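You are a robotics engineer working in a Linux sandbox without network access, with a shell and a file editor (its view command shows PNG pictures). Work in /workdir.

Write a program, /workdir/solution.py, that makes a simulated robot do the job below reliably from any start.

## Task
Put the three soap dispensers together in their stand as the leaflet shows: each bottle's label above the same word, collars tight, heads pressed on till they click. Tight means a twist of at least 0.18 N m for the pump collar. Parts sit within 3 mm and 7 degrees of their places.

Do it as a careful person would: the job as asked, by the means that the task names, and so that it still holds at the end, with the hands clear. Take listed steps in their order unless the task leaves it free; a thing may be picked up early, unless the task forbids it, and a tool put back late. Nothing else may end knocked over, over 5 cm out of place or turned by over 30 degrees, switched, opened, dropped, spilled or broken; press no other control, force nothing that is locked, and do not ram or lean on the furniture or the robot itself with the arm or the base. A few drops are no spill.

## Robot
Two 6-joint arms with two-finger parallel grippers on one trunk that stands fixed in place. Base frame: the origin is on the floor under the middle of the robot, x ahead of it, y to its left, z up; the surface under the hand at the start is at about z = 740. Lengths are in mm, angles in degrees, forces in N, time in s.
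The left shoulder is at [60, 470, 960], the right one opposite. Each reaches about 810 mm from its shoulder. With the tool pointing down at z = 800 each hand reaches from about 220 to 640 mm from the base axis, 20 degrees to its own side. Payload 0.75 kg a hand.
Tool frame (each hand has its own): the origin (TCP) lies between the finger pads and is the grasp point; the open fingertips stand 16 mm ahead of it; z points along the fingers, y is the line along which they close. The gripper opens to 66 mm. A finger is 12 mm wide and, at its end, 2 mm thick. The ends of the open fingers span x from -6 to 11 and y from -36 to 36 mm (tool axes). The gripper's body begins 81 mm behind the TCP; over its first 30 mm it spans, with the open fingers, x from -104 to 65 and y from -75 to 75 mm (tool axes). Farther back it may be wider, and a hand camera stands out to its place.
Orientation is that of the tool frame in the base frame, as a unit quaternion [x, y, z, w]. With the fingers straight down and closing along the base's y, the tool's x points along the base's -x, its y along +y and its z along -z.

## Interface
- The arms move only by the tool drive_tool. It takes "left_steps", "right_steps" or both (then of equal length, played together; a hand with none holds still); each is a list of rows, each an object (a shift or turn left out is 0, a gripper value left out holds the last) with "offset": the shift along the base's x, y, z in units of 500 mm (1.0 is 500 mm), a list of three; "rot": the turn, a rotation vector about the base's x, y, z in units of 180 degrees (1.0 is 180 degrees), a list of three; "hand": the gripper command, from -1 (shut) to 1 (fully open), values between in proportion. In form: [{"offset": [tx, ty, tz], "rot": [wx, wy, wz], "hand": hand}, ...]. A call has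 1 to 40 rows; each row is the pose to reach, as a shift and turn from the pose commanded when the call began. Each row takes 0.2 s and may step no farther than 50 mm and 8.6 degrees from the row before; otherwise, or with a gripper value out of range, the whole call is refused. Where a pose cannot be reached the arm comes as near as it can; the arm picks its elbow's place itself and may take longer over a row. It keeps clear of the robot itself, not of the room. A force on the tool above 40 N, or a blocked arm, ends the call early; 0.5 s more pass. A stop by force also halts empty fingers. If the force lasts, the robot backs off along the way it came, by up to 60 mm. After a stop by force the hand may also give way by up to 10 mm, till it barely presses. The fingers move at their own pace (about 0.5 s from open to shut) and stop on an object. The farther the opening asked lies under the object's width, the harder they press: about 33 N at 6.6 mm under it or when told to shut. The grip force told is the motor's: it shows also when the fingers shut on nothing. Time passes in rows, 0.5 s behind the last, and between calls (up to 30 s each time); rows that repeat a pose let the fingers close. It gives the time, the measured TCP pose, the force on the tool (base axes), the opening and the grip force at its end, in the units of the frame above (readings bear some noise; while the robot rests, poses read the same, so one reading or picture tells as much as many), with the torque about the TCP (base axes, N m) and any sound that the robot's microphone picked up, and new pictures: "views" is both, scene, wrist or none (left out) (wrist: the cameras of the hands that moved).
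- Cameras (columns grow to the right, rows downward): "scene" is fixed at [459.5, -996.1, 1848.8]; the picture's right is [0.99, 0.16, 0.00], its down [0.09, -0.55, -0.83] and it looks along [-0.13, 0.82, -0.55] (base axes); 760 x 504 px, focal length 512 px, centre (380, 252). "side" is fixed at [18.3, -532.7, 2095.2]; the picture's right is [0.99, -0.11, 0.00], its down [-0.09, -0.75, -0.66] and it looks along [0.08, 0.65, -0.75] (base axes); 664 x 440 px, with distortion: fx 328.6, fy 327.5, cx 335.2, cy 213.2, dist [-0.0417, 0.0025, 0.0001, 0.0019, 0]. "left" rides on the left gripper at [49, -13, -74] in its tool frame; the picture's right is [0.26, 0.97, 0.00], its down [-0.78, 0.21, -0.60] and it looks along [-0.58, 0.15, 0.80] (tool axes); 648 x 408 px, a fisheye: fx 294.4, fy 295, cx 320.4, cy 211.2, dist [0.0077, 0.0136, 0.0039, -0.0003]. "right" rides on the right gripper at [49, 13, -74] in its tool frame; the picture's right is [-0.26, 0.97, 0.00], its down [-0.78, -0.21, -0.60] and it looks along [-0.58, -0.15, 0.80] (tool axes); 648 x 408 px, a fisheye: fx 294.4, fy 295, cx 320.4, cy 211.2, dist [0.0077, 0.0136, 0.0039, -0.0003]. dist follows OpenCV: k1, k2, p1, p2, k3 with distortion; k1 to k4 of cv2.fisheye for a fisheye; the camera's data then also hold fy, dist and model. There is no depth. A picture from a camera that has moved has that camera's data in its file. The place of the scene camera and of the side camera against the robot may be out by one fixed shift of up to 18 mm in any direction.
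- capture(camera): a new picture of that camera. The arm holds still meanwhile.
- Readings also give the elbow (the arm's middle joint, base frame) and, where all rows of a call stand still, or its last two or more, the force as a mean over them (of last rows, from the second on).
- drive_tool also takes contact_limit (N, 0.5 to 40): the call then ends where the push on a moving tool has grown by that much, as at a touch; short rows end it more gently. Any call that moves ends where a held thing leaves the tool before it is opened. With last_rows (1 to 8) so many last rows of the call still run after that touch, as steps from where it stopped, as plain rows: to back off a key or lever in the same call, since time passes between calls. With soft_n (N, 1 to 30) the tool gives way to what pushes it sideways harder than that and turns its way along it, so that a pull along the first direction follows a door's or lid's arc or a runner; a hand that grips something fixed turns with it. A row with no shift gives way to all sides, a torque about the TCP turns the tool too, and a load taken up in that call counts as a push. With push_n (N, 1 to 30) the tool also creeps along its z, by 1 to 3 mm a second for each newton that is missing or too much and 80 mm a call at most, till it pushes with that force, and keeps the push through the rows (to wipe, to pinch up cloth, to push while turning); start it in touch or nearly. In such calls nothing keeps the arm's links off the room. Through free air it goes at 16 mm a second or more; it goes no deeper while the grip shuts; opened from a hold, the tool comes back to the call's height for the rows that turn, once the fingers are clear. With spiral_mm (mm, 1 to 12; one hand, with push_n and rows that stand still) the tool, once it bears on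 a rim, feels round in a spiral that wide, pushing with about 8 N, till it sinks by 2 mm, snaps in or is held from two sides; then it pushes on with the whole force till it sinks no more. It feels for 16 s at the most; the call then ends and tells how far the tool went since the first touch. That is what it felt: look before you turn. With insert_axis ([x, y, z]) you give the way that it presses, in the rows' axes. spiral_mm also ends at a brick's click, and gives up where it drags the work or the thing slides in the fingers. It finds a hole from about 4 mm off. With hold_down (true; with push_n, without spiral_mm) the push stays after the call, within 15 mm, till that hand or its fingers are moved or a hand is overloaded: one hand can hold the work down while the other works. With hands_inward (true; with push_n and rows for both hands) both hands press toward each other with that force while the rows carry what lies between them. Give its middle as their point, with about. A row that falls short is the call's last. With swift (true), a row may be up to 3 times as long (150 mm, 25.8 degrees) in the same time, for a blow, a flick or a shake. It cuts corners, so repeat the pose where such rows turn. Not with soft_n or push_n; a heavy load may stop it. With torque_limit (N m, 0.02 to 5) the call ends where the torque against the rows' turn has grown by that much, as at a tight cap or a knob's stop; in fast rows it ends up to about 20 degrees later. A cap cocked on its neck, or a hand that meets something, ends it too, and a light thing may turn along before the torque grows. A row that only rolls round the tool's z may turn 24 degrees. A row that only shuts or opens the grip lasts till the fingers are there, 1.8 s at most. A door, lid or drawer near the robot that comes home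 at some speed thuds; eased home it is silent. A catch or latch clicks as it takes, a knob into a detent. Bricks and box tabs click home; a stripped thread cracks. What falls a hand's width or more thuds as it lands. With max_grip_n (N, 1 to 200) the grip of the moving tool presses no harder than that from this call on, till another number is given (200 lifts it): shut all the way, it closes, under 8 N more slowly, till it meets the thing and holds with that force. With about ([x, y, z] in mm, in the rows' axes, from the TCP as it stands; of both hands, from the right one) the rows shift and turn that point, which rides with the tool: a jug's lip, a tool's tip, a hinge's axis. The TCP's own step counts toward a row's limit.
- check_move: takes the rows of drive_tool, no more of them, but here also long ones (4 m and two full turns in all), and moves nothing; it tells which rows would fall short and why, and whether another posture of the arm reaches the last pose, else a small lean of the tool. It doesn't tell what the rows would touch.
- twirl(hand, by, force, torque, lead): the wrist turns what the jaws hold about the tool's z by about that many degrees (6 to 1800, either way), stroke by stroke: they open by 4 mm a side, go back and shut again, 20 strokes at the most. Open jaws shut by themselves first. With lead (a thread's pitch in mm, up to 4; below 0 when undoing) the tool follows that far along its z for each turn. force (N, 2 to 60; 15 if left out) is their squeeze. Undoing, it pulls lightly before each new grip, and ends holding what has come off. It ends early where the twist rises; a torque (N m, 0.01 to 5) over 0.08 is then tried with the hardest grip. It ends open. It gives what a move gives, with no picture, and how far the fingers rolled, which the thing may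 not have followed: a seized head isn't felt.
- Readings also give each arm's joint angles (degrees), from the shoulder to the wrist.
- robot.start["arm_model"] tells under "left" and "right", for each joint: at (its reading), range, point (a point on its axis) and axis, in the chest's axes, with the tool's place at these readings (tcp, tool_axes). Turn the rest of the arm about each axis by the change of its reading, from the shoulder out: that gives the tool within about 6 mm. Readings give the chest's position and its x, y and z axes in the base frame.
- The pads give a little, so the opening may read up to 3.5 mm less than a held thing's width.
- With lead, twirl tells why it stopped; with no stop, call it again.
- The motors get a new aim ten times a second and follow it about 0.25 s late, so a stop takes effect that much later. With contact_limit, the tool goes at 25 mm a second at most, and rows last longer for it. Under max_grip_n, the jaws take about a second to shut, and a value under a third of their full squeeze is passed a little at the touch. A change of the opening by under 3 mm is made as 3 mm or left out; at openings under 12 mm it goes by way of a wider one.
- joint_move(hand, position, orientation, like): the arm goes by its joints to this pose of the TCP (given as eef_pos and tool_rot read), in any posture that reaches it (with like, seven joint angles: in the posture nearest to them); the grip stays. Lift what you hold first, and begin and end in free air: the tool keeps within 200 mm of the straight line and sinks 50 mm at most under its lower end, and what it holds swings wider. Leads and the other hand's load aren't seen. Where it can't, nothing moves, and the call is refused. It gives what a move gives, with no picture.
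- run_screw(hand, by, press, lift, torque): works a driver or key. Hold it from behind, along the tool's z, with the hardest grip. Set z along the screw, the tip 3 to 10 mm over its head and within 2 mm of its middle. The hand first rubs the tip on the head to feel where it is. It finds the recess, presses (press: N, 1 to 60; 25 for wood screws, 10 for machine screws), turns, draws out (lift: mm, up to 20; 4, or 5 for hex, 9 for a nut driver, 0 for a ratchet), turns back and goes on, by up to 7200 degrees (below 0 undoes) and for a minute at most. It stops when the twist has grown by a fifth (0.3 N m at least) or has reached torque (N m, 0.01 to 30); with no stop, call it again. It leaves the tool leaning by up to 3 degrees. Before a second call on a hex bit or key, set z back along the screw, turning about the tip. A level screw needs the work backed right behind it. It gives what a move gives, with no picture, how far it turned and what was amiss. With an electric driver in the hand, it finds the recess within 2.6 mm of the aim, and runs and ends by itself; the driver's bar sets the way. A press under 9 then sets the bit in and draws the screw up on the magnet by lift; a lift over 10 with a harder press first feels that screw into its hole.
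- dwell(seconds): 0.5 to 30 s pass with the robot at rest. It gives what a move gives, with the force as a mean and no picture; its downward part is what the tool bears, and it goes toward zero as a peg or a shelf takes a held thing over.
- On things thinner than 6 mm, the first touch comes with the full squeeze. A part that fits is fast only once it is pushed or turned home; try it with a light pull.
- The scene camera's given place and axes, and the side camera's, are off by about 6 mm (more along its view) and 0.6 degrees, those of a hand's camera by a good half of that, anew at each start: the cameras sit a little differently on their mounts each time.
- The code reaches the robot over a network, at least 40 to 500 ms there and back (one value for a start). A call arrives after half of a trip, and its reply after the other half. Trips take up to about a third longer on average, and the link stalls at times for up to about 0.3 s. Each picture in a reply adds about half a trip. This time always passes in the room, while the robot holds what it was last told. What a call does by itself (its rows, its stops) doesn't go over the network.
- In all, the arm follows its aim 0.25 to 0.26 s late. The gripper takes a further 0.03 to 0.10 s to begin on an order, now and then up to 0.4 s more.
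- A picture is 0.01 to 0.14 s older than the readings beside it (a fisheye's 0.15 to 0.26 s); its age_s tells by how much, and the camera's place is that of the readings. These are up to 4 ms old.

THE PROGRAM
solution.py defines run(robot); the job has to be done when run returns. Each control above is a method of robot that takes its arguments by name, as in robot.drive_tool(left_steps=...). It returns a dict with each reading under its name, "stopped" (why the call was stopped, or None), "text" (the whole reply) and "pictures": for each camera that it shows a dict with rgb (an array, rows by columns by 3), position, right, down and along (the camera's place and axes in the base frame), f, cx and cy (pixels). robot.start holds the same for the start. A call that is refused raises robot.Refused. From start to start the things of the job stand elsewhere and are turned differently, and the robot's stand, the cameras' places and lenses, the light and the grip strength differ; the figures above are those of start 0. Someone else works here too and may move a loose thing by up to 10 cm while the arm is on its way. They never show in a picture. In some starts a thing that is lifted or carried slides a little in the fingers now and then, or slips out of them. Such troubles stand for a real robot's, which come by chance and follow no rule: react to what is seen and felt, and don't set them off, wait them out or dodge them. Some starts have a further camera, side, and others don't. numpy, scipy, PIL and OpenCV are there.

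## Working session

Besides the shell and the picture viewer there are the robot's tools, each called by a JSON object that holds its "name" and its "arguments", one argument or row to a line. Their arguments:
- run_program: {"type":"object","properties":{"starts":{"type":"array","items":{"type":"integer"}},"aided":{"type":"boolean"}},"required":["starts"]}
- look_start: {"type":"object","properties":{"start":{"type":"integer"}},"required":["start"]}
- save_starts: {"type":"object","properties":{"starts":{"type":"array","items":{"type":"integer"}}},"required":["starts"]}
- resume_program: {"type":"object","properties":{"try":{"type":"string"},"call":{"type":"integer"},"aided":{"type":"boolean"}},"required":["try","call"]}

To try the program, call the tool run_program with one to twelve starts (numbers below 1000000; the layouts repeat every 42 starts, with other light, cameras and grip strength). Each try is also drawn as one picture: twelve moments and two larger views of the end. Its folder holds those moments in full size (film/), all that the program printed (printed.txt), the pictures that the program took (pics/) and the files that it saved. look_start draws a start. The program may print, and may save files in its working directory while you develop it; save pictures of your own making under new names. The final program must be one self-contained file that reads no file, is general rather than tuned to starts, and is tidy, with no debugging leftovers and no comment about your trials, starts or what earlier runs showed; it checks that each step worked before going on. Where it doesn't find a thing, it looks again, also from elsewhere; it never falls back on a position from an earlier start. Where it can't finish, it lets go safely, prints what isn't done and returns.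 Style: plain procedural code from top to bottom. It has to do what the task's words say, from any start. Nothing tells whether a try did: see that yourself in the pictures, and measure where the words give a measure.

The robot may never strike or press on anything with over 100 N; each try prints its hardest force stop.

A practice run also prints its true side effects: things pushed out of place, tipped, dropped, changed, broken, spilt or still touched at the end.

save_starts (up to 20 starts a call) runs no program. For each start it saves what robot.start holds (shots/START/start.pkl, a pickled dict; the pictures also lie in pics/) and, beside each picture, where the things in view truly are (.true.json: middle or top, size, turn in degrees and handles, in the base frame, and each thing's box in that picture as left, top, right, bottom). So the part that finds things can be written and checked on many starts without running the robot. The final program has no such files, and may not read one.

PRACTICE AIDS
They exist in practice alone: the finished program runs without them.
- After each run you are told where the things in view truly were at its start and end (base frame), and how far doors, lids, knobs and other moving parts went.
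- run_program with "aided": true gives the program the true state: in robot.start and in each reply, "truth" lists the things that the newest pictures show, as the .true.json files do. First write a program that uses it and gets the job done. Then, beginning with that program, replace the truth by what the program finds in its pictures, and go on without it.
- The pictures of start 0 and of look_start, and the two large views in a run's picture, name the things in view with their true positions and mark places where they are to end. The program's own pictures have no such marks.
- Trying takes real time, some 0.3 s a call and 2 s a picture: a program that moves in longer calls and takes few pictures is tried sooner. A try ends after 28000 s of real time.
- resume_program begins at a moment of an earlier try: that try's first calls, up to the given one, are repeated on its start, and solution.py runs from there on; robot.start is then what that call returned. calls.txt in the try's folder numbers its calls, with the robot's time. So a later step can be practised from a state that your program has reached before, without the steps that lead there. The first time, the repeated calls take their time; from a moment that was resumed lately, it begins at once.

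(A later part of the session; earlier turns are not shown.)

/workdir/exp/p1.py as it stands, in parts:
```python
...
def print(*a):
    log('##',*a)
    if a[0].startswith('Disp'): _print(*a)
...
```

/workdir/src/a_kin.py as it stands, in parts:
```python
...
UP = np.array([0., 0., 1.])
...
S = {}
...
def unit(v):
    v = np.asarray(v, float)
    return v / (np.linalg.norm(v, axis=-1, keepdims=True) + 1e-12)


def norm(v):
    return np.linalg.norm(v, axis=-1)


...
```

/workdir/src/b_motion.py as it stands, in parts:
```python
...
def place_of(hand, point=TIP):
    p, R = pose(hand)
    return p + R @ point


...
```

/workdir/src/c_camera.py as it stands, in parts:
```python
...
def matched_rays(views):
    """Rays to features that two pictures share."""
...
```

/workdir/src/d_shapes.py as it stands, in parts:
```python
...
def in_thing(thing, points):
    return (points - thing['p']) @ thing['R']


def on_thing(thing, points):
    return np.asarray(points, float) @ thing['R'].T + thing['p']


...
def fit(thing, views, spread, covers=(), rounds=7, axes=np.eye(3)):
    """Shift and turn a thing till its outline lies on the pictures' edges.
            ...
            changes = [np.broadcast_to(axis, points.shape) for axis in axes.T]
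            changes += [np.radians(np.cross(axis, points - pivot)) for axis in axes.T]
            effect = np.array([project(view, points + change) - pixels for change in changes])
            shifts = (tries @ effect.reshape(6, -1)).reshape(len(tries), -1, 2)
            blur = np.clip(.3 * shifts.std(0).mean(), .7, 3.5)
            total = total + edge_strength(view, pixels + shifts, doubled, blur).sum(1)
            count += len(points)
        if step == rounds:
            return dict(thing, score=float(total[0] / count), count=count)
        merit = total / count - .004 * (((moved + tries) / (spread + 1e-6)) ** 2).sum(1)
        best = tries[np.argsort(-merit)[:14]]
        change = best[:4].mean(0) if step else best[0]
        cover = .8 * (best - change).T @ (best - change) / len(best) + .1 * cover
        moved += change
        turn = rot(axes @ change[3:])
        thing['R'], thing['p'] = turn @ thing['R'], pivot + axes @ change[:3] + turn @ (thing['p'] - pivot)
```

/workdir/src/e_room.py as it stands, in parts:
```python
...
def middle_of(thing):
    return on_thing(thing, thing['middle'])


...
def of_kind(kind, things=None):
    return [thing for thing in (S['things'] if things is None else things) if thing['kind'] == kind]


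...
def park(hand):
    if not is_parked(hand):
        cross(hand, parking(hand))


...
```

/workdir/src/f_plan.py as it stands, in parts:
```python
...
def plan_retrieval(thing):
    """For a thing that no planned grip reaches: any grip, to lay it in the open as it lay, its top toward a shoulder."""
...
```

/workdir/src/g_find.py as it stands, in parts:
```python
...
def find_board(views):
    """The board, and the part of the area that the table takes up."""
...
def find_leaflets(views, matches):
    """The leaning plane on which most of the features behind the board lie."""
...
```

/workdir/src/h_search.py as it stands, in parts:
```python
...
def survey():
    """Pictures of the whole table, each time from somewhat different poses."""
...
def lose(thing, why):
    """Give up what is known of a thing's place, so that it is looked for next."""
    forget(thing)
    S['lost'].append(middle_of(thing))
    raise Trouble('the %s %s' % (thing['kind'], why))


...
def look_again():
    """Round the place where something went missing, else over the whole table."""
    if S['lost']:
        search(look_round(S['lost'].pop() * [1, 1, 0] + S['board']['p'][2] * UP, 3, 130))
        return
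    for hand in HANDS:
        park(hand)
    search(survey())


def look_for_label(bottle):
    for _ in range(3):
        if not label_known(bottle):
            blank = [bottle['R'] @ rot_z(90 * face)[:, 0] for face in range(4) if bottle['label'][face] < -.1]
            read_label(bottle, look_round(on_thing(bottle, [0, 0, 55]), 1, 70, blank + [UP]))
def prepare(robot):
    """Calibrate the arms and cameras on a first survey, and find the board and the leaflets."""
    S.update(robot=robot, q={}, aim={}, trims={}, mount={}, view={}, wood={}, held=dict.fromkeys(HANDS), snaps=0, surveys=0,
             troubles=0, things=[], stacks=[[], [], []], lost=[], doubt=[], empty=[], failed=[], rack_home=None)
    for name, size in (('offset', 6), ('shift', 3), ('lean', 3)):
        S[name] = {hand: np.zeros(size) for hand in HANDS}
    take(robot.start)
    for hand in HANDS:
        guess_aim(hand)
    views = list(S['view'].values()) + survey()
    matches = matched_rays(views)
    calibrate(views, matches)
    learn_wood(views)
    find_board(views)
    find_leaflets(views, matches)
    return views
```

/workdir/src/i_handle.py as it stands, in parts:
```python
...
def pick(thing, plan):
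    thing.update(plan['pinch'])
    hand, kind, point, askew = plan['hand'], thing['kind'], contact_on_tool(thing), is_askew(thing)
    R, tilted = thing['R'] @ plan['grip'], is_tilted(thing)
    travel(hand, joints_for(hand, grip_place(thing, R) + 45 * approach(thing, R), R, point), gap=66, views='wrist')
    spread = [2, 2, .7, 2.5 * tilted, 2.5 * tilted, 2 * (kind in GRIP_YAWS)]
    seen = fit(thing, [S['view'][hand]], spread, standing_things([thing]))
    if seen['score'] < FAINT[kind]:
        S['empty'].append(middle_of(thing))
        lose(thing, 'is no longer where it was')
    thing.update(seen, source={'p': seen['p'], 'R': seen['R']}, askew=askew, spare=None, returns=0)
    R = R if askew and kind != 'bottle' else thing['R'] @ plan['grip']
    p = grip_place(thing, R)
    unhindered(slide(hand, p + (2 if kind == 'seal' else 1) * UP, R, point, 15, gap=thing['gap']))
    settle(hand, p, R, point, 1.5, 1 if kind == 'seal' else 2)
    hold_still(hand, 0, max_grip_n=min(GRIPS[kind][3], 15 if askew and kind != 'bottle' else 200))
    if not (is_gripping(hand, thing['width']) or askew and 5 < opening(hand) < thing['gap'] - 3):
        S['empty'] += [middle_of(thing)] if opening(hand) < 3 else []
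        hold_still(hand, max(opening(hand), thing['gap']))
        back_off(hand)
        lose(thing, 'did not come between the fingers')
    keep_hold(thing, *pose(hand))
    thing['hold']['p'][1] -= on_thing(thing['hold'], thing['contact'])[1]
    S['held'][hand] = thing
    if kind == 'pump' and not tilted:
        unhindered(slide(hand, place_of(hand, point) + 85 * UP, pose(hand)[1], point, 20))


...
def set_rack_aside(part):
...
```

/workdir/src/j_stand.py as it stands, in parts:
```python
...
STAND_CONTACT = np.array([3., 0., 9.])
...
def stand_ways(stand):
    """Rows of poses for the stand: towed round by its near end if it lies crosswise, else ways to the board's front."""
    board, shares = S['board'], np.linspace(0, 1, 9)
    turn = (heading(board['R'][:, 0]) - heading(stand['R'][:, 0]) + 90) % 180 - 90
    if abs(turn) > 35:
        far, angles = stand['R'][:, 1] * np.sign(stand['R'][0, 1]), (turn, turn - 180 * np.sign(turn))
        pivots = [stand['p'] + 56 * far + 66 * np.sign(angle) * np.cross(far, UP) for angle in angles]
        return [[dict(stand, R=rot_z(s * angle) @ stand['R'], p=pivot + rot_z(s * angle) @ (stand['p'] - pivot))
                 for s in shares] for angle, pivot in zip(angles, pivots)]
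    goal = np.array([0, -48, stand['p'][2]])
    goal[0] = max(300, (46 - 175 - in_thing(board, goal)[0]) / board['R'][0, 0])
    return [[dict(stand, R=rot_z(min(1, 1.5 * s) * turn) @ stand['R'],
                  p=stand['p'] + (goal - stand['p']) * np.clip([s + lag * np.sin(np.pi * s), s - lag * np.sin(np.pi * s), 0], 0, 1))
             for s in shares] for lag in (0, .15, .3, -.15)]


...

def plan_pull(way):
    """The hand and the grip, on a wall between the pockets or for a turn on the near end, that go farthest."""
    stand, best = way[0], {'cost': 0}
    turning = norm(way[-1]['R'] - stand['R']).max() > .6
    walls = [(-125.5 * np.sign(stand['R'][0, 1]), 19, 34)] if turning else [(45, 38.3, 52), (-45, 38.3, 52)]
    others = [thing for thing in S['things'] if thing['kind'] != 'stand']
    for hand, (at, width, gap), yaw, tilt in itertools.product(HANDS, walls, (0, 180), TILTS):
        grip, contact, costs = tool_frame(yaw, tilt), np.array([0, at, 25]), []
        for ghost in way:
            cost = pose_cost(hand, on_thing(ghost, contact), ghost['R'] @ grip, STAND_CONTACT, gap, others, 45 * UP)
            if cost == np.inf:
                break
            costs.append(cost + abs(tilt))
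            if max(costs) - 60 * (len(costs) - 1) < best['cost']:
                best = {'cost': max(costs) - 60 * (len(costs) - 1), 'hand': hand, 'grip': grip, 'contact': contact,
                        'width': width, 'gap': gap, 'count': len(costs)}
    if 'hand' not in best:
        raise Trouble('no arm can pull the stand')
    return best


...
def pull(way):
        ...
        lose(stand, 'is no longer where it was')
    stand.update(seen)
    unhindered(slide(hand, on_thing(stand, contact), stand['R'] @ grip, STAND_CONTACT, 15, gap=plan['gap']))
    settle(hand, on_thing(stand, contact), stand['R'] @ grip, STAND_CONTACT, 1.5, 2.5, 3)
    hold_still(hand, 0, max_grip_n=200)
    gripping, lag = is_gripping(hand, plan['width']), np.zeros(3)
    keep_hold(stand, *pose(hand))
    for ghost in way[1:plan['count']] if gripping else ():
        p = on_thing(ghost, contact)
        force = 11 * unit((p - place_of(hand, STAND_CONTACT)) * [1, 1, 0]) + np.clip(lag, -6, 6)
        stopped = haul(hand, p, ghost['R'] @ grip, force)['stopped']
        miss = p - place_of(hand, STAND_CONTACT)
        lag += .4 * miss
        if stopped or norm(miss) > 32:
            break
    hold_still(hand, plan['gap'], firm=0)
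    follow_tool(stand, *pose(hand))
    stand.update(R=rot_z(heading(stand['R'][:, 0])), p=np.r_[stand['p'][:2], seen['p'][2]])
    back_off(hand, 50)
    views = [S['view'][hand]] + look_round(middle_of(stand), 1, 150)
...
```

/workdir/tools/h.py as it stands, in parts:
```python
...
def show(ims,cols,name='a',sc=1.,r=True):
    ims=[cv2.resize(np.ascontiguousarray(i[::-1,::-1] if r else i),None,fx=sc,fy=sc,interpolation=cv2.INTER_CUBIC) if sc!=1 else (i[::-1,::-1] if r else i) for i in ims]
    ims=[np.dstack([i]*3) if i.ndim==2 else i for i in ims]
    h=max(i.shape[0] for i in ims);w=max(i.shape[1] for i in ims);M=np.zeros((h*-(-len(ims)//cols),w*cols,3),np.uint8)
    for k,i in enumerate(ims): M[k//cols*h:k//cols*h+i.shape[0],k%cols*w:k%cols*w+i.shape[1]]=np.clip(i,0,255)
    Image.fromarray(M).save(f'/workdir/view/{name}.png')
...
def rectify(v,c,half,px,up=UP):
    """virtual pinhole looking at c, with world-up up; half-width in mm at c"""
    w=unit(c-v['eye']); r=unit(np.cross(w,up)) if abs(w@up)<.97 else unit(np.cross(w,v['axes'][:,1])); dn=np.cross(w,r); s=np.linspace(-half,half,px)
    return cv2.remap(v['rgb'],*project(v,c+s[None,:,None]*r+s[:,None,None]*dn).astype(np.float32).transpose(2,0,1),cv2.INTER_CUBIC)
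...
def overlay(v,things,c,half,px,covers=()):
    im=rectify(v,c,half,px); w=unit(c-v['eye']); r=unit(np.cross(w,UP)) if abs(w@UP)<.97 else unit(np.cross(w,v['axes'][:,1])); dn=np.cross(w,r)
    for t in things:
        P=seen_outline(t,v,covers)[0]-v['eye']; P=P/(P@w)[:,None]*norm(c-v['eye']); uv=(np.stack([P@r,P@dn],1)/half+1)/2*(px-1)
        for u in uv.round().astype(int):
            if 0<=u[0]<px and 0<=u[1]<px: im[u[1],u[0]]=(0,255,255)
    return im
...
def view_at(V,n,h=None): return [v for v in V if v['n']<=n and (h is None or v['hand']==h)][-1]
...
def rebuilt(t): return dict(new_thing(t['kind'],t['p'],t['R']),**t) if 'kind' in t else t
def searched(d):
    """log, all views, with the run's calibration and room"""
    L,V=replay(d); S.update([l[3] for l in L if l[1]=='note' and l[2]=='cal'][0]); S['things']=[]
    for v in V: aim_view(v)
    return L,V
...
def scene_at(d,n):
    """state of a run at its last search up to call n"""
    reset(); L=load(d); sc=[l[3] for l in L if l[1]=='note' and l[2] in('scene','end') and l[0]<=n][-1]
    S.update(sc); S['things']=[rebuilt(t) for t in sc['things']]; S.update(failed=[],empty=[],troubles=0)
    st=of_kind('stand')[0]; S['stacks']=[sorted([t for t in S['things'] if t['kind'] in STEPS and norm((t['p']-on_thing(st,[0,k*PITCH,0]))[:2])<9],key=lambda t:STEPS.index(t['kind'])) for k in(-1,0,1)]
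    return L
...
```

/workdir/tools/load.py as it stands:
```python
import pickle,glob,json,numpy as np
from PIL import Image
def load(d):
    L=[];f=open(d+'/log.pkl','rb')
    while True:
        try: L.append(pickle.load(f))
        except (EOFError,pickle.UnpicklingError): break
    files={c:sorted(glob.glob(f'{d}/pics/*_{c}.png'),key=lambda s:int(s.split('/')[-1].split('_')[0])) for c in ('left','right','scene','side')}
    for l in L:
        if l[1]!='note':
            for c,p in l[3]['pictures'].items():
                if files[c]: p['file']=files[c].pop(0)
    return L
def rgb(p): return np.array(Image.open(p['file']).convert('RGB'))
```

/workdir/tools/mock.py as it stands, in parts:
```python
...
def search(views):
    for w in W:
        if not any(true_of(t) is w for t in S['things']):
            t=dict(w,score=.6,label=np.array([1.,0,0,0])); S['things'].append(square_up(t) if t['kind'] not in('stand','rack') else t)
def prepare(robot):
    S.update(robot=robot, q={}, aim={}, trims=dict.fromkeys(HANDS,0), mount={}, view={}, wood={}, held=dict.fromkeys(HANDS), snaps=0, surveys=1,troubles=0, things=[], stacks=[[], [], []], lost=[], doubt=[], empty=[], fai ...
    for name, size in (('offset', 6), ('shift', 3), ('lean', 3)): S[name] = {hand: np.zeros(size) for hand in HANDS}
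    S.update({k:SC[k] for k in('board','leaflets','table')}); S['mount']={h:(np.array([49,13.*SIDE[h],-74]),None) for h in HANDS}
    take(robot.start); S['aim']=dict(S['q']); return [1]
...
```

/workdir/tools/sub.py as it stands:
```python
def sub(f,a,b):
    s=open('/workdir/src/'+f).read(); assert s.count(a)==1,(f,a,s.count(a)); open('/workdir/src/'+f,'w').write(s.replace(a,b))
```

View /workdir/runs/021_start1165/film.png

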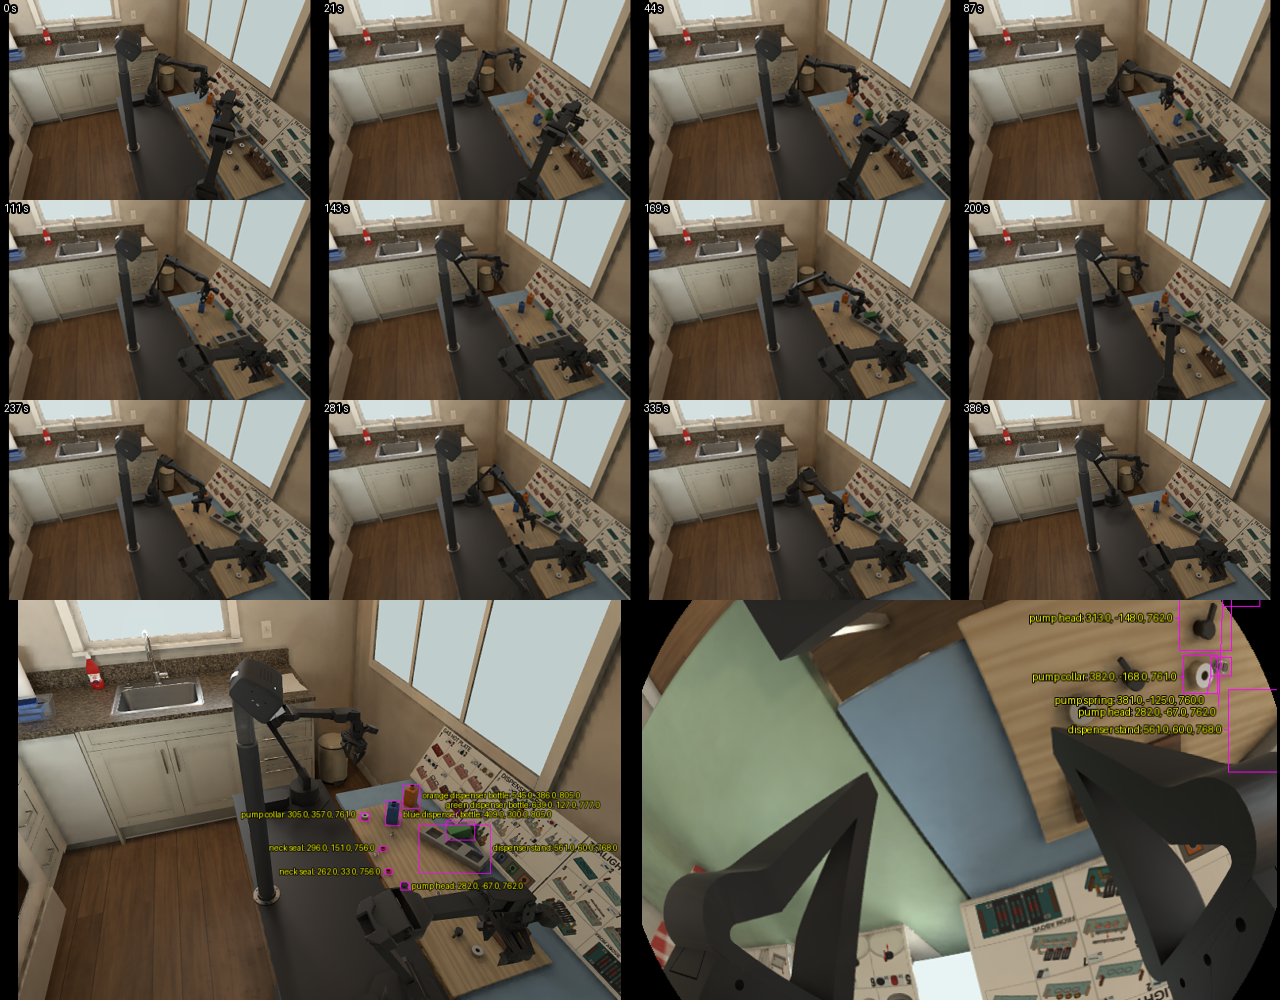

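```bash
cd /workdir; for s in 1162 1150; do echo == $s; grep -v "carry\|  grip\|label\|VIRTUAL\|haul" runs/021_start$s/dev.txt | awk -v n=$([ $s = 1162 ] && echo 92 || echo 105) '$1>=n' | cut -c1-190 | sed "s/('T', /(/" | head -90; done
```

```text
== 1162
95 390s    trim left [ -1.   -0.5 -10.4] 8
95 390s     look_at_load bottle d [-0.3 -1.   0.6] [ 0.4  0.3 -0.1] s0.61/173 ([326, -78], -87.0, 1, [792.0, 900.0])
95 390s     look_at_seat stand d [-0.   0.8  0.3] [0. 0. 0.] s0.58/20 ([326, -51], -88.0, 0, [752.0, 786.0])
100 398s     inspect bottle d [ 0.7  0.2 -0.3] [0.  0.  0.3] s0.62/169 ([327, -50], -88.0, 0, [764.0, 871.0])
100 398s     inspect bottle d [ 0.3  0.2 -0.6] [0.1 0.4 0.5] s0.62/169 ([327, -50], -88.0, 0, [764.0, 871.0])
100 398s     inspect bottle d [ 0.4  0.2 -0.6] [0.1 0.4 0.5] s0.62/169 ([327, -50], -88.0, 0, [764.0, 871.0])
100 398s FIT bottleb [454.3 390.8 753.2] yaw 159 tilt 0 ([455, 387], -112.0, 0, [752.0, 859.0]) s0.66 pocket 0 left cost 2 grip 180/0 cpu 95
101 404s     pick bottle d [ 0.7 -0.  -0.4] [ 0.   0.  -0.7] s0.67/205 ([455, 387], -112.0, 0, [752.0, 859.0])
105 415s     look_at_load bottle d [0.2 0.1 0.1] [-0.   0.1 -0.1] s0.60/178 ([349, 40], -88.0, 0, [802.0, 910.0])
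105 415s     look_at_seat stand d [-0.9  0.4 -0.6] [0.  0.  0.2] s0.57/37 ([326, -51], -88.0, 0, [752.0, 786.0])
110 425s     inspect bottle d [ 1.3 -1.   2.1] [ 0.  0. -0.] s0.68/181 ([322, 40], -87.0, 0, [764.0, 871.0])
110 425s     inspect bottle d [ 2.2 -1.4  2.5] [-0.2 -0.7  0.3] s0.69/181 ([322, 40], -87.0, 0, [764.0, 871.0])
110 425s     inspect bottle d [ 2.2 -1.6  2.6] [-0.4 -0.7  0.4] s0.69/183 ([322, 40], -87.0, 0, [764.0, 871.0])
110 425s RELAY collar [626.4  43.9 753.3] yaw 0 tilt 0 ([624, 39], -136.0, 0, [752.0, 770.0]) s0.66 left cost 93 grip -45/45 to [444. 152. 752.] lean 0 cpu 99
111 432s     pick collar d [-1.5  0.4 -0.9] [0. 0. 0.] s0.62/152 ([624, 39], -136.0, 0, [752.0, 770.0])
114 442s     look_at_load collar d [-0.4 -0.4  0.8] [0.2 0.1 0.2] s0.68/125 ([441, 147], 135.0, 0, [797.0, 815.0])
117 449s     set_down collar d [ 1.8 -0.9  0.8] [0. 0. 0.] s0.64/153 ([444, 147], 134.0, 0, [752.0, 770.0])
117 449s ## Trying again, as the rack cannot be moved.
117 449s ## Trying again, as the rack cannot be moved.
117 449s ## Trying again, as the rack cannot be moved.
117 449s ## Trying again, as the rack cannot be moved.
117 449s ## Trying again, as the rack cannot be moved.
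117 449s ## Trying again, as the rack cannot be moved.
117 449s ## Trying again, as the rack cannot be moved.
117 449s ## Trying again, as the rack cannot be moved.
118 471s ## Dispenser 1: done
118 471s ## Dispenser 2: done
118 471s ## Dispenser 3: not done: head
== 1150
110 372s     inspect bottle d [-0.2 -1.7  0.8] [ 0.  -0.   0.1] s0.61/181 ([334, 42], -88.0, 0, [764.0, 871.0])
110 372s     inspect bottle d [ 0.3 -2.7  1.8] [-1.  -0.4  0.6] s0.64/183 ([334, 42], -88.0, 0, [764.0, 871.0])
110 372s     inspect bottle d [ 0.4 -3.   1.6] [-1.1 -0.5  0.9] s0.64/179 ([334, 42], -88.0, 0, [764.0, 871.0])
110 372s RELAY collar [656.8 322.7 767.9] yaw -179 tilt 131 ([514, 362], -149.0, 0, [752.0, 770.0]) s0.63 left cost 175 grip -179/-174 to [383. 167. 779.] lean 131 cpu 70
111 384s     pick collar d [-0.   0.1 -0.1] [-1.1 -0.4 -0. ] s0.63/212 ([514, 362], -149.0, 0, [752.0, 770.0])
115 400s     look_at_load collar d [-0.4  0.  -0.5] [-1.   0.5 -0.2] s0.59/153 ([430, 252], -15.0, 0, [752.0, 770.0])
115 400s     look_at_load collar d [-3.6 -1.2 -1.4] [-0.2  1.9  0.6] s0.60/155 ([430, 252], -15.0, 0, [752.0, 770.0])
115 400s     look_at_load collar d [-3.7 -1.3 -1.3] [-2.3  0.9 -1.6] s0.61/156 ([430, 252], -15.0, 0, [752.0, 770.0])
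118 406s     set_down collar d [ 1.   0.7 -0.1] [0. 0. 0.] s0.24/206 ([430, 252], -15.0, 0, [752.0, 770.0])
118 406s LOOK AGAIN [array([377.04, 166.21, 772.58])]
121 420s looked [377.04 166.21 753.8 ] [('left', 275), ('left', 276), ('left', 276)]
121 420s pose [362.5 160. ] ['collar'] 2 collar [361.7 161.  771.3] yaw -176 tilt 180 merit 0.72 score 0.62
121 420s pose [267.5 445. ] ['collar'] 2 collar [264.  434.4 753.8] yaw 13 tilt 0 merit 0.40 score 0.28
121 420s pose [275.  142.5] ['collar'] 2 - merit 0.00 score 0.00
121 420s pose [270.  357.5] ['collar'] 2 - merit 0.00 score 0.00
121 420s pose [470.  512.5] ['collar'] 2 collar [464.2 505.6 750.3] yaw 0 tilt 0 merit 0.22 score 0.19
121 420s pose [282.5  47.5] ['collar'] 2 - merit 0.00 score 0.00
121 420s pose [632.5 165. ] ['collar'] 2 - merit 0.00 score 0.00
121 420s pose [657.5 107.5] ['collar'] 2 - merit 0.00 score 0.00
121 420s pose [272.5 167.5] ['collar'] 2 - merit 0.00 score 0.00
121 420s pose [375.  167.5] ['collar'] 2 collar [361.7 160.9 754.2] yaw 0 tilt 0 merit 0.53 score 0.50
121 420s pose [282.5 392.5] ['collar'] 2 - merit 0.00 score 0.00
121 420s pose [632.5 322.5] ['collar'] 2 - merit 0.00 score 0.00
121 420s pose [280.   72.5] ['collar'] 2 - merit 0.00 score 0.00
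121 420s pose [637.5 -17.5] ['collar'] 2 collar [644.5 -18.6 755.3] yaw 0 tilt 0 merit 0.28 score 0.26
123 434s looked [362.5 160.  761.8] [('left', 147), ('left', 146)]
123 434s pose [362.5 160. ] ['collar'] 2 collar [361.7 161.4 771.3] yaw -144 tilt 180 merit 0.72 score 0.59
123 434s searched 20 cpu 78
123 434s RELAY collar [361.7 161.4 771.3] yaw -144 tilt 180 ([430, 252], -15.0, 0, [752.0, 770.0]) s0.59 left cost 160 grip 15/-135 to [383. 174. 774.] lean 100 cpu 79
125 449s     pick collar d [-0.9 -0.8 -0.3] [ 1.5 -2.6  0. ] s0.52/196 ([430, 252], -15.0, 0, [752.0, 770.0])
128 460s     look_at_load collar d [ 0.3 -0.2 -0.5] [ 0.6  0.7 -0.2] s0.64/152 ([430, 252], -15.0, 0, [752.0, 770.0])
128 460s     look_at_load collar d [ 0.4 -0.1 -0.6] [ 0.7  0.8 -0.3] s0.64/152 ([430, 252], -15.0, 0, [752.0, 770.0])
128 460s     look_at_load collar d [ 0.4 -0.1 -0.6] [ 1.2  0.2 -0.2] s0.64/152 ([430, 252], -15.0, 0, [752.0, 770.0])
131 466s     set_down collar d [16.1  6.5  0.1] [0. 0. 0.] s0.31/197 ([430, 252], -15.0, 0, [752.0, 770.0])
131 466s LOOK AGAIN [array([392.22, 186.04, 771.67])]
134 479s looked [392.22 186.04 753.8 ] [('left', 276), ('left', 275), ('left', 275)]
134 479s pose [397.5 190. ] ['collar'] 2 collar [390.3 189.5 754.1] yaw 0 tilt 0 merit 0.40 score 0.30
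134 479s pose [297.5 332.5] ['collar'] 2 - merit 0.00 score 0.00
134 479s pose [290. 370.] ['collar'] 2 - merit 0.00 score 0.00
134 479s pose [625.  117.5] ['collar'] 2 - merit 0.00 score 0.00
134 479s pose [285.   82.5] ['collar'] 2 - merit 0.00 score 0.00
134 479s pose [637.5 275. ] ['collar'] 2 - merit 0.00 score 0.00
134 479s pose [630.  65.] ['collar'] 2 - merit 0.00 score 0.00
134 479s pose [620.  292.5] ['collar'] 2 - merit 0.00 score 0.00
134 479s pose [277.5 275. ] ['collar'] 2 - merit 0.00 score 0.00
134 479s pose [637.5  17.5] ['collar'] 2 - merit 0.00 score 0.00
134 479s pose [295. 520.] ['collar'] 2 - merit 0.00 score 0.00
134 479s pose [292.5 532.5] ['collar'] 2 - merit 0.00 score 0.00
134 479s pose [620. 210.] ['collar'] 2 - merit 0.00 score 0.00
134 479s pose [382.5 537.5] ['collar'] 2 - merit 0.00 score 0.00
136 492s looked [397.5 190.  761.8] [('left', 147), ('left', 146)]
136 492s pose [397.5 190. ] ['collar'] 2 collar [389.  189.9 754.6] yaw 0 tilt 0 merit 0.35 score 0.26
136 492s pose [397.5 190. ] ['collar'] 7 collar [399.5 184.4 771.4] yaw 137 tilt 90 merit 0.55 score 0.44
138 511s looked [297.5 332.5 761.8] [('left', 147), ('left', 147)]
138 511s pose [297.5 332.5] ['collar'] 2 - merit 0.00 score 0.00
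138 511s pose [297.5 332.5] ['collar'] 7 - merit 0.00 score 0.00
140 529s looked [290.  370.  761.8] [('left', 146), ('left', 146)]
140 529s pose [290. 370.] ['collar'] 2 - merit 0.00 score 0.00
140 529s pose [290. 370.] ['collar'] 7 - merit 0.00 score 0.00
140 529s searched 19 cpu 106
140 529s LOOK AGAIN []
144 552s    trim right [-0.7  0.1 -9.3] 8
152 598s pose [397.5 190. ] ['collar'] 2 collar [393.5 190.  753.8] yaw 5 tilt 0 merit 0.42 score 0.32
152 598s pose [ 657.5 -485. ] ['collar'] 2 - merit 0.00 score 0.00
152 598s pose [277.5 522.5] ['collar'] 2 - merit 0.00 score 0.00
152 598s pose [ 587.5 -347.5] ['collar'] 2 - merit 0.00 score 0.00
152 598s pose [ 640.  -267.5] ['collar'] 2 - merit 0.00 score 0.00
152 598s pose [270. 500.] ['collar'] 2 collar [266.6 501.2 753.7] yaw 0 tilt 0 merit 0.16 score 0.15
152 598s pose [ 635. -105.] ['collar'] 2 - merit 0.00 score 0.00
152 598s pose [ 632.5 -342.5] ['collar'] 2 - merit 0.00 score 0.00
152 598s pose [ 295. -350.] ['collar'] 2 - merit 0.00 score 0.00
152 598s pose [625. 515.] ['collar'] 2 - merit 0.00 score 0.00
152 598s pose [ 290.  -322.5] ['collar'] 2 - merit 0.00 score 0.00
152 598s pose [ 362.5 -352.5] ['collar'] 2 - merit 0.00 score 0.00
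152 598s pose [ 632.5 -125. ] ['collar'] 2 collar [ 629.9 -127.2  752. ] yaw 0 tilt 0 merit 0.24 score 0.22
152 598s pose [297.5 527.5] ['collar'] 2 - merit 0.00 score 0.00
152 598s pose [ 390.  -352.5] ['collar'] 2 - merit 0.00 score 0.00
152 598s pose [632.5 137.5] ['collar'] 2 - merit 0.00 score 0.00
155 618s looked [397.5 190.  761.8] [('left', 146), ('left', 147)]
155 618s pose [397.5 190. ] ['collar'] 2 collar [395.2 188.5 772.3] yaw -168 tilt 180 merit 0.36 score 0.26
155 618s pose [397.5 190. ] ['collar'] 7 collar [399.5 184.1 771. ] yaw 136 tilt 90 merit 0.49 score 0.36
157 634s looked [ 632.5 -125.   761.8] [('left', 245), ('left', 246)]
157 634s pose [ 632.5 -125. ] ['collar'] 2 collar [ 625.1 -122.1  750.3] yaw 0 tilt 0 merit 0.29 score 0.25
157 634s pose [ 632.5 -125. ] ['collar'] 7 collar [ 625.1 -122.1  750.3] yaw 0 tilt 0 merit 0.29 score 0.25
159 654s looked [270.  500.  749.8] [('left', 147), ('left', 186)]
159 654s pose [270. 500.] ['collar'] 2 - merit 0.00 score 0.00
159 654s pose [270. 500.] ['collar'] 7 - merit 0.00 score 0.00
162 678s looked [ 657.5 -485.   749.8] [('right', 151), ('right', 189)]
162 678s pose [ 657.5 -485. ] ['collar'] 2 - merit 0.00 score 0.00
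162 678s pose [ 657.5 -485. ] ['collar'] 7 - merit 0.00 score 0.00
```

```bash
cd /workdir; cat > /tmp/a.py <<'E'
exec(open('/workdir/tools/h.py').read())
d='/workdir/runs/021_start1150'
L,V=searched(d)
P=[l[3] for l in L if l[1]=='note' and l[2]=='pose' and l[0]==136][-1]; t=rebuilt(P[4]); c=middle_of(t)
ims=[]
for n in (135,136,154,155):
    v=view_at(V,n,'left'); ims+=[rectify(v,c,32,300),overlay(v,[t],c,32,300)]; print(n,fit(t,[v],[0,0,0,0,0,0],rounds=0)['score'])
show(ims,4,r=False)
E
python /tmp/a.py
cat > /tmp/b.py <<'E'
exec(open('/workdir/tools/h.py').read())
scene_at('/workdir/runs/021_start1162',999); S['rack_home']=None; S['lost']=[]
def relay(t,p): print('relay',t['kind'],p['hand'],p['cost'],p['p'])
t=min(of_kind('head'),key=lambda t:norm(t['p'][:2]-[637,-117])); print(t['p'],t['R'][:,2],t['R'][:,0],of_kind('rack')[0]['p'],[ (u['kind'],u['p'].round()) for u in S['things'] if u['p'][0]>480])
def tr():
    print(plan_retrieval(t)['cost'])
    _m=move_rack
    try: set_rack_aside(t)
    except Trouble as e: print(e)
A=list(S['things']); tr()
S['things']=[u for u in A if u['kind']!='pump']; tr()
S['things']=[u for u in A if u is t or u['kind'] in('rack','stand','bottle','head')]; tr()
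E
python /tmp/b.py
```

```text
135 0.47285298368110684
136 0.39175819837788045
154 0.3093764869096296
155 0.36921133257218286
[633.65 -97.9  752.43] [ 0.97 -0.22  0.07] [-0.2  -0.95 -0.25] [ 558.22 -204.76  753.12] [('rack', array([ 558., -205.,  753.])), ('pump', array([ 559., -260.,  839.])), ('pump', array([ 558., -205.,  839.])), ('pump', array([ 557., -149.,  839.])), ('seal', array([519., 312., 753.])), ('spring', array([574.,  85., 754.])), ('head', array([634., -98., 752.]))]
inf
the rack cannot be moved
inf
the rack cannot be moved
inf
relay rack right 100.43719894043511 [430.95  81.6  753.12]
```

View /workdir/view/a.png

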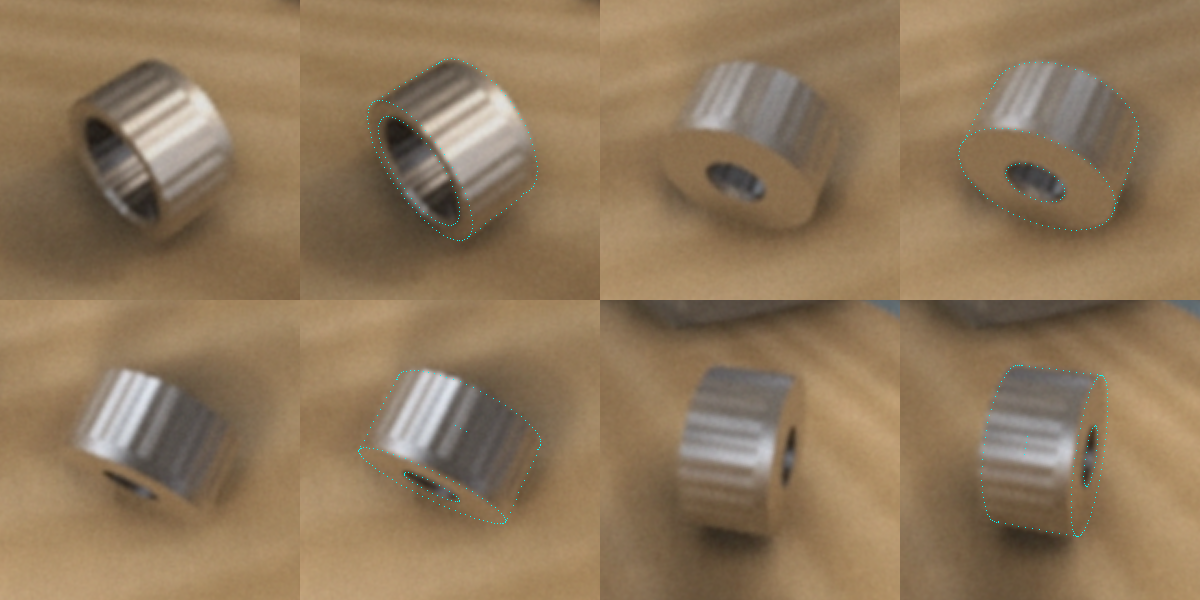

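```bash
cd /workdir; for s in 1151 1152 1158 1171 1172 1136 1145 1163 1137; do echo == $s; grep "##\|RELAY\|PULL\|  !" runs/021_start$s/dev.txt | grep -v "Dispenser\|RELAY.*tilt [0-7] .*cost [0-9][0-9]\? " | cut -c1-200 | sed "s/('T', /(/; s/\.0\b//g"; done
```

```text
== 1151
53 256s PULL stand [525.2 -20.3 750.9] yaw 6 tilt 0 ([508, -61], 93, 0, [752, 786]) s0.64 to stand [300.  -48.  750.9] yaw 2 tilt 0
55 266s ## Trying again, as the stand is no longer where it was.
59 284s PULL stand [510.1 -57.5 751.1] yaw 4 tilt 0 ([508, -61], 93, 0, [752, 786]) s0.60 to stand [300.  -48.  751.1] yaw 2 tilt 0
74 320s RELAY bottleg [575.1 188.8 755.6] yaw 91 tilt 45 ([612, 185], 180, 45, [739, 850]) s0.61 left cost 104 grip -90/68 to [ 444. -127.  751.] lean 0 cpu 103
135 458s RELAY collar [502.1 404.5 748.6] yaw 92 tilt 34 ([504, 406], 142, 33, [736, 777]) s0.63 left cost 18 grip -45/0 to [498. 361. 751.] lean 0 cpu 111
155 535s RELAY head [ 611.1 -288.6  761.9] yaw -96 tilt 129 ([317, -266], 151, 0, [752, 773]) s0.59 right cost 131 grip 80/-141 to [ 533. -348.  773.] lean 129 cpu 125
170 597s RELAY head [ 509.3 -357.3  773.2] yaw 94 tilt 180 ([317, -266], 151, 0, [752, 773]) s0.67 right cost 173 grip -90/135 to [ 521. -402.  767.] lean 100 cpu 130
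183 656s RELAY head [ 525.3 -393.5  763.3] yaw 122 tilt 81 ([317, -266], 151, 0, [752, 773]) s0.63 right cost 116 grip 78/35 to [ 525. -393.  751.] lean 0 cpu 167
== 1152
69 310s PULL stand [516.2 178.9 749.8] yaw 179 tilt 0 ([520, 178], -91, 0, [752, 786]) s0.62 to stand [324.6 -48.  749.8] yaw 179 tilt 0
83 344s RELAY bottleo [511.4 389.7 750.4] yaw -90 tilt 0 ([516, 389], 0, 0, [752, 859]) s0.63 left cost 125 grip -0/0 to [335. 166. 750.] lean 0 cpu 84
94 388s   ! ['stopped in row 6 (left hand): the held thing left the tool; the commanded pose is now the measured one']
94 388s ## Trying again, as a move ended early: stopped in row 6 (left hand): the held thing left the tool; the commanded pose is now the measured one.
97 393s ## Trying again, as the bottle has left the hand.
103 413s RELAY bottleo [321.7 173.5 751.1] yaw 24 tilt 0 ([326, 173], 116, 0, [752, 859]) s0.62 left cost 121 grip -90/0 to [390. 207. 750.] lean 0 cpu 97
151 562s RELAY head [ 459.8 -312.6  759.1] yaw -65 tilt 180 ([653, 169], 107, 80, [729, 770]) s0.67 right cost 197 grip -102/-135 to [ 467. -319.  754.] lean 100 cpu 106
164 626s RELAY head [ 474.7 -323.1  748.7] yaw -66 tilt 81 ([653, 169], 107, 80, [729, 770]) s0.61 right cost 96 grip -78/35 to [ 525. -337.  738.] lean 0 cpu 153
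180 710s RELAY head [635.  162.9 748.1] yaw 73 tilt 81 ([653, 169], 107, 80, [729, 770]) s0.57 left cost 139 grip 103/116 to [414. 166. 760.] lean 81 cpu 157
185 734s   ! ['heard: thud', 'stopped in row 33 (left hand): the held thing left the tool; the commanded pose is now the measured one']
185 734s ## Trying again, as a move ended early: stopped in row 33 (left hand): the held thing left the tool; the commanded pose is now the measured one.
188 738s ## Trying again, as the head has left the hand.
193 765s RELAY head [468.1 187.6 760.7] yaw 118 tilt 80 ([476, 202], 154, 80, [741, 782]) s0.61 left cost 137 grip -78/45 to [403. 166. 750.] lean 0 cpu 208
== 1158
51 241s PULL stand [474.5 327.9 747.9] yaw -174 tilt 0 ([476, 330], -84, 0, [752, 786]) s0.61 to stand [311.9 -48.  747.9] yaw 180 tilt 0
117 425s RELAY head [ 655.5 -127.   753.6] yaw 99 tilt 180 ([555, 544], -91, 0, [752, 773]) s0.61 right cost 224 grip -156/133 to [ 444. -253.  756.] lean 180 cpu 55
132 499s RELAY head [ 444.6 -248.7  754.7] yaw -172 tilt 180 ([555, 544], -91, 0, [752, 773]) s0.64 right cost 199 grip -90/135 to [ 451. -245.  752.] lean 100 cpu 62
145 560s RELAY head [ 454.2 -236.7  744.7] yaw 140 tilt 81 ([555, 544], -91, 0, [752, 773]) s0.64 right cost 97 grip 78/35 to [ 457. -239.  735.] lean 0 cpu 116
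== 1171
53 243s PULL stand [518.1 -65.7 750.7] yaw -179 tilt 0 ([514, -67], -89, 0, [752, 786]) s0.60 to stand [328.  -48.  750.7] yaw -179 tilt 0
68 275s RELAY bottleo [520.  146.3 751.4] yaw 100 tilt 0 ([516, 145], -167, 0, [752, 859]) s0.65 left cost 107 grip 180/45 to [ 444. -155.  751.] lean 0 cpu 83
117 423s RELAY head [ 644.6 -306.7  750.8] yaw -82 tilt 81 ([653, -318], 61, 80, [729, 770]) s0.54 right cost 274 grip 38/-105 to [ 480. -191.  785.] lean 100 cpu 104
136 505s RELAY head [ 485.1 -190.4  761.9] yaw 127 tilt 82 ([466, -189], -88, 80, [741, 782]) s0.59 right cost 107 grip -102/-68 to [ 469. -200.  755.] lean 20 cpu 150
== 1172
63 284s PULL stand [512.9 -21.7 753.5] yaw -180 tilt 0 ([515, -20], -90, 0, [752, 786]) s0.60 to stand [323.4 -48.  753.5] yaw -180 tilt 0
128 466s RELAY head [ 637.9 -162.4  753.2] yaw -82 tilt 82 ([422, -396], -60, 0, [752, 773]) s0.54 right cost 129 grip 78/-105 to [ 452. -163.  770.] lean 100 cpu 99
142 546s RELAY head [ 454.7 -157.6  765. ] yaw 132 tilt 83 ([422, -396], -60, 0, [752, 773]) s0.58 right cost 133 grip -102/-68 to [ 443. -103.  757.] lean 20 cpu 148
== 1136
50 256s PULL stand [518.7 142.3 754.9] yaw 180 tilt 0 ([520, 138], -91, 0, [752, 786]) s0.61 to stand [328.  -48.  754.9] yaw 180 tilt 0
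108 420s RELAY head [ 493.4 -372.   764.1] yaw -73 tilt 180 ([627, -231], -178, 0, [752, 773]) s0.67 right cost 190 grip -102/-135 to [ 454. -362.  759.] lean 100 cpu 87
122 487s RELAY head [ 460.2 -365.9  753.8] yaw -75 tilt 82 ([627, -231], -178, 0, [752, 773]) s0.54 right cost 119 grip 102/-68 to [ 458. -368.  747.] lean 20 cpu 133
== 1145
70 336s PULL stand [448.1  69.2 751.8] yaw -17 tilt 0 ([445, 70], 73, 0, [752, 786]) s0.62 to stand [300.  -48.  751.8] yaw -1 tilt 0
120 451s RELAY head [ 464.5 -387.7  760.4] yaw -167 tilt 180 ([296, -285], 150, 0, [752, 773]) s0.65 right cost 181 grip -90/135 to [420.  16. 763.] lean 85 cpu 83
135 517s RELAY head [422.8  17.7 762. ] yaw 18 tilt 80 ([296, -285], 150, 0, [752, 773]) s0.63 left cost 74 grip 78/35 to [376. 166. 751.] lean 0 cpu 126
== 1163
82 326s PULL stand [550.4 206.2 751.6] yaw 25 tilt 0 ([556, 207], 115, 0, [752, 786]) s0.59 to stand [320.9 -48.  751.6] yaw 1 tilt 0
97 362s RELAY bottleg [497.2 647.4 763.6] yaw -46 tilt 89 ([522, 696], -24, 90, [740, 790]) s0.55 left cost 137 grip 180/80 to [353. 210. 754.] lean 5 cpu 63
143 491s RELAY seal [541.  621.1 747.1] yaw 91 tilt 62 ([623, 467], -11, 0, [752, 761]) s0.59 left cost 89 grip -15/24 to [539. 584. 752.] lean 0 cpu 71
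173 568s RELAY head [ 488.5 -319.8  760.2] yaw 11 tilt 180 ([430, -235], -30, 0, [752, 773]) s0.66 right cost 182 grip -90/-135 to [ 494. -319.  756.] lean 100 cpu 75
185 615s RELAY head [ 503.6 -323.8  749.8] yaw -77 tilt 80 ([430, -235], -30, 0, [752, 773]) s0.59 right cost 148 grip 102/-68 to [483. 106. 756.] lean 20 cpu 112
== 1137
49 234s PULL stand [504.4 -19.5 749.4] yaw 180 tilt 0 ([504, -16], -90, 0, [752, 786]) s0.60 to stand [314.4 -48.  749.4] yaw 180 tilt 0
97 362s RELAY collar [454.8 427.9 745.9] yaw 89 tilt 29 ([450, 435], -16, 29, [738, 774]) s0.66 left cost 67 grip -0/35 to [430. -72. 750.] lean 0 cpu 88
```

```bash
cd /workdir; cat > /tmp/e.py <<'E'
exec(open('/workdir/tools/sub.py').read())
sub('d_shapes.py','''            return dict(thing, score=float(total[0] / count), count=count)
''','''            # The faces of a collar that lies on its side mirror the wood, which weakens their edges.
            mirrors = thing['kind'] == 'collar' and abs(thing['R'][2, 2]) < .5
            return dict(thing, score=float(total[0] / count) + .13 * mirrors, count=count)
''')
sub('j_stand.py','''    """Rows of poses for the stand: towed round by its near end if it lies crosswise, else ways to the board's front."""
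    board, shares = S['board'], np.linspace(0, 1, 9)
''','''    """Rows of poses for the stand: back onto the board, round by its near end if crosswise, else to the board's front."""
    board, shares = S['board'], np.linspace(0, 1, 9)
    overhang = in_thing(board, on_thing(stand, stand['skin']))[:, 0].max() - 175
    if overhang > 6:
        # Its feet would hook behind the board's edge, so that end is raised on the way.
        return [[dict(stand, p=stand['p'] + [-np.clip(2 * s - .6, 0, 1) * (overhang + 30), 0, 8 * (0 < s < 1)]) for s in shares]]
''')
sub('j_stand.py','''    turning = norm(way[-1]['R'] - stand['R']).max() > .6
    walls = [(-125.5 * np.sign(stand['R'][0, 1]), 19, 34)] if turning else [(45, 38.3, 52), (-45, 38.3, 52)]
''','''    far = np.sign(stand['R'][0, 1])
    walls = [(45 * far, 38.3, 52)] + [(-45 * far, 38.3, 52)] * (not is_raised(way[1], stand))
    if norm(way[-1]['R'] - stand['R']).max() > .6:
        walls = [(-125.5 * far, 19, 34)]
''')
sub('j_stand.py','''def plan_pull(way):''','''def is_raised(ghost, stand):
    return bool(ghost['p'][2] > stand['p'][2] + 4)


def plan_pull(way):''')
sub('j_stand.py','''        p = on_thing(ghost, contact)
        force = 11 * unit((p - place_of(hand, STAND_CONTACT)) * [1, 1, 0]) + np.clip(lag, -6, 6)
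''','''        p = on_thing(ghost, contact)
        ahead = (p - place_of(hand, STAND_CONTACT)) * [1, 1, 0]
        force = 11 * ahead / max(norm(ahead), 8) + 7 * UP * is_raised(ghost, way[-1]) + np.clip(lag, -6, 6)
''')
# start afresh when things keep turning out to be elsewhere
sub('h_search.py','''    """Round the place where something went missing, else over the whole table."""
    if S['lost']:
''','''    """Round the place where something went missing, else over the whole table; afresh if nothing is where it was."""
    afresh = S['misses'] > 2
    if S['lost'] and not afresh:
''')
sub('h_search.py','''        park(hand)
    search(survey())
''','''        park(hand)
    views = survey()
    if afresh:
        placed = [*itertools.chain(*S['stacks'])] + of_kind('stand') * any(S['stacks'])
        S.update(things=placed, lost=[], misses=0)
        find_table(views)
    search(views)
''')
sub('h_search.py',"troubles=0, things=[]","troubles=0, misses=0, things=[]")
sub('h_search.py','''    find_board(views)
    find_leaflets(views, matches)
''','''    find_table(views, matches)
''')
sub('i_handle.py','''        S['empty'].append(middle_of(thing))
        lose(thing, 'is no longer where it was')
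''','''        S['empty'].append(middle_of(thing))
        S['misses'] += 1
        lose(thing, 'is no longer where it was')
    S['misses'] = 0
''')
sub('h_search.py',"find_table(views)\n","find_board(views)\n        find_leaflets(views, matched_rays(views))\n")
sub('h_search.py',"    find_table(views, matches)\n","    find_board(views)\n    find_leaflets(views, matches)\n")
E
python /tmp/e.py; sed -i 's/troubles=0, things/troubles=0, misses=0, things/' tools/mock.py; sed -i 's/ or w\[.kind.\]==.pump. and u/ or w["kind"]=="pump" and u/' tools/mock.py; timeout 500 python tools/mock.py 31 29 | cut -c1-300; grep -A12 "PULL" /tmp/mock/31/dev.txt | cut -c1-130 | head -24; grep PULL /tmp/mock/{31,29}/dev.txt | cut -c1-150
```

```text
31 20 [6, 6, 6] relays 9 pulls 3 troubles 0 calls 370 t 883 cpu 34 []
29 20 [6, 6, 6] relays 12 pulls 2 troubles 0 calls 382 t 949 cpu 67 []
8 23s PULL stand [513.9 -70.7 752. ] yaw 92 tilt 0 None s0.60 to stand [456.6 -70.7 752. ] yaw 92 tilt 0
8 23s     right cost -424 grip -0/35 [  0. -45.  25.] 9
9 28s     pull stand d [0. 0. 0.] [0. 0. 0.] s0.65/100 
11 31s     grip 38 True
12 32s     haul [ 0. -0. -0.] [-0. -0.  0.] [0. 0. 7.] 38
13 33s     haul [ 0. -0. -0.] [-0.  0.  0.] [-0.  0.  7.] 38
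14 35s     haul [ 0. -0. -0.] [-0.  0.  0.] [-11.   0.   7.] 38
15 36s     haul [0. 0. 0.] [ 0. -0.  0.] [-11.   0.   7.] 38
16 37s     haul [ 0. -0.  0.] [-0. -0.  0.] [-11.   0.   7.] 38
17 39s     haul [0. 0. 0.] [ 0. -0.  0.] [-11.   0.   7.] 38
18 40s     haul [0. 0. 0.] [ 0. -0. -0.] [-8.  0.  7.] 38
19 41s     haul [-0. -0. -0.] [-0.  0.  0.] [-0.  0.  0.] 38
22 48s looked [456.63 -70.71 769.03] [('right', 298)]
--
69 183s PULL stand [456.6 -70.7 752. ] yaw 92 tilt 0 None s0.65 to stand [444.5  52.6 752. ] yaw 0 tilt 0
69 183s     left cost -457 grip -0/-12 [  0.  125.5  25. ] 9
70 189s     pull stand d [0. 0. 0.] [0. 0. 0.] s0.65/100 
72 192s     grip 19 True
73 194s     haul [-0. -0.  0.] [ 0. -0.  0.] [-3. 11.  0.] 19
74 196s     haul [-0. -0. -0.] [ 0. -0.  0.] [-1. 11.  0.] 19
75 198s     haul [-0. -0.  0.] [ 0. -0.  0.] [ 1. 11.  0.] 19
76 200s     haul [-0. -0. -0.] [ 0. -0.  0.] [ 3. 10. -0.] 19
77 202s     haul [-0. -0.  0.] [ 0. -0.  0.] [ 5. 10.  0.] 19
78 204s     haul [-0. -0. -0.] [ 0. -0.  0.] [7. 8. 0.] 19
/tmp/mock/31/dev.txt:8 23s PULL stand [513.9 -70.7 752. ] yaw 92 tilt 0 None s0.60 to stand [456.6 -70.7 752. ] yaw 92 tilt 0
/tmp/mock/31/dev.txt:69 183s PULL stand [456.6 -70.7 752. ] yaw 92 tilt 0 None s0.65 to stand [444.5  52.6 752. ] yaw 0 tilt 0
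/tmp/mock/31/dev.txt:91 237s PULL stand [444.5  52.6 752. ] yaw 0 tilt 0 None s0.65 to stand [318.3 -48.  752. ] yaw 0 tilt 0
/tmp/mock/29/dev.txt:15 36s PULL stand [551.  205.6 750.3] yaw 25 tilt 0 None s0.60 to stand [500.2 205.6 750.3] yaw 25 tilt 0
/tmp/mock/29/dev.txt:73 179s PULL stand [500.2 205.6 750.3] yaw 25 tilt 0 None s0.65 to stand [320.6 -48.  750.3] yaw 0 tilt 0
```

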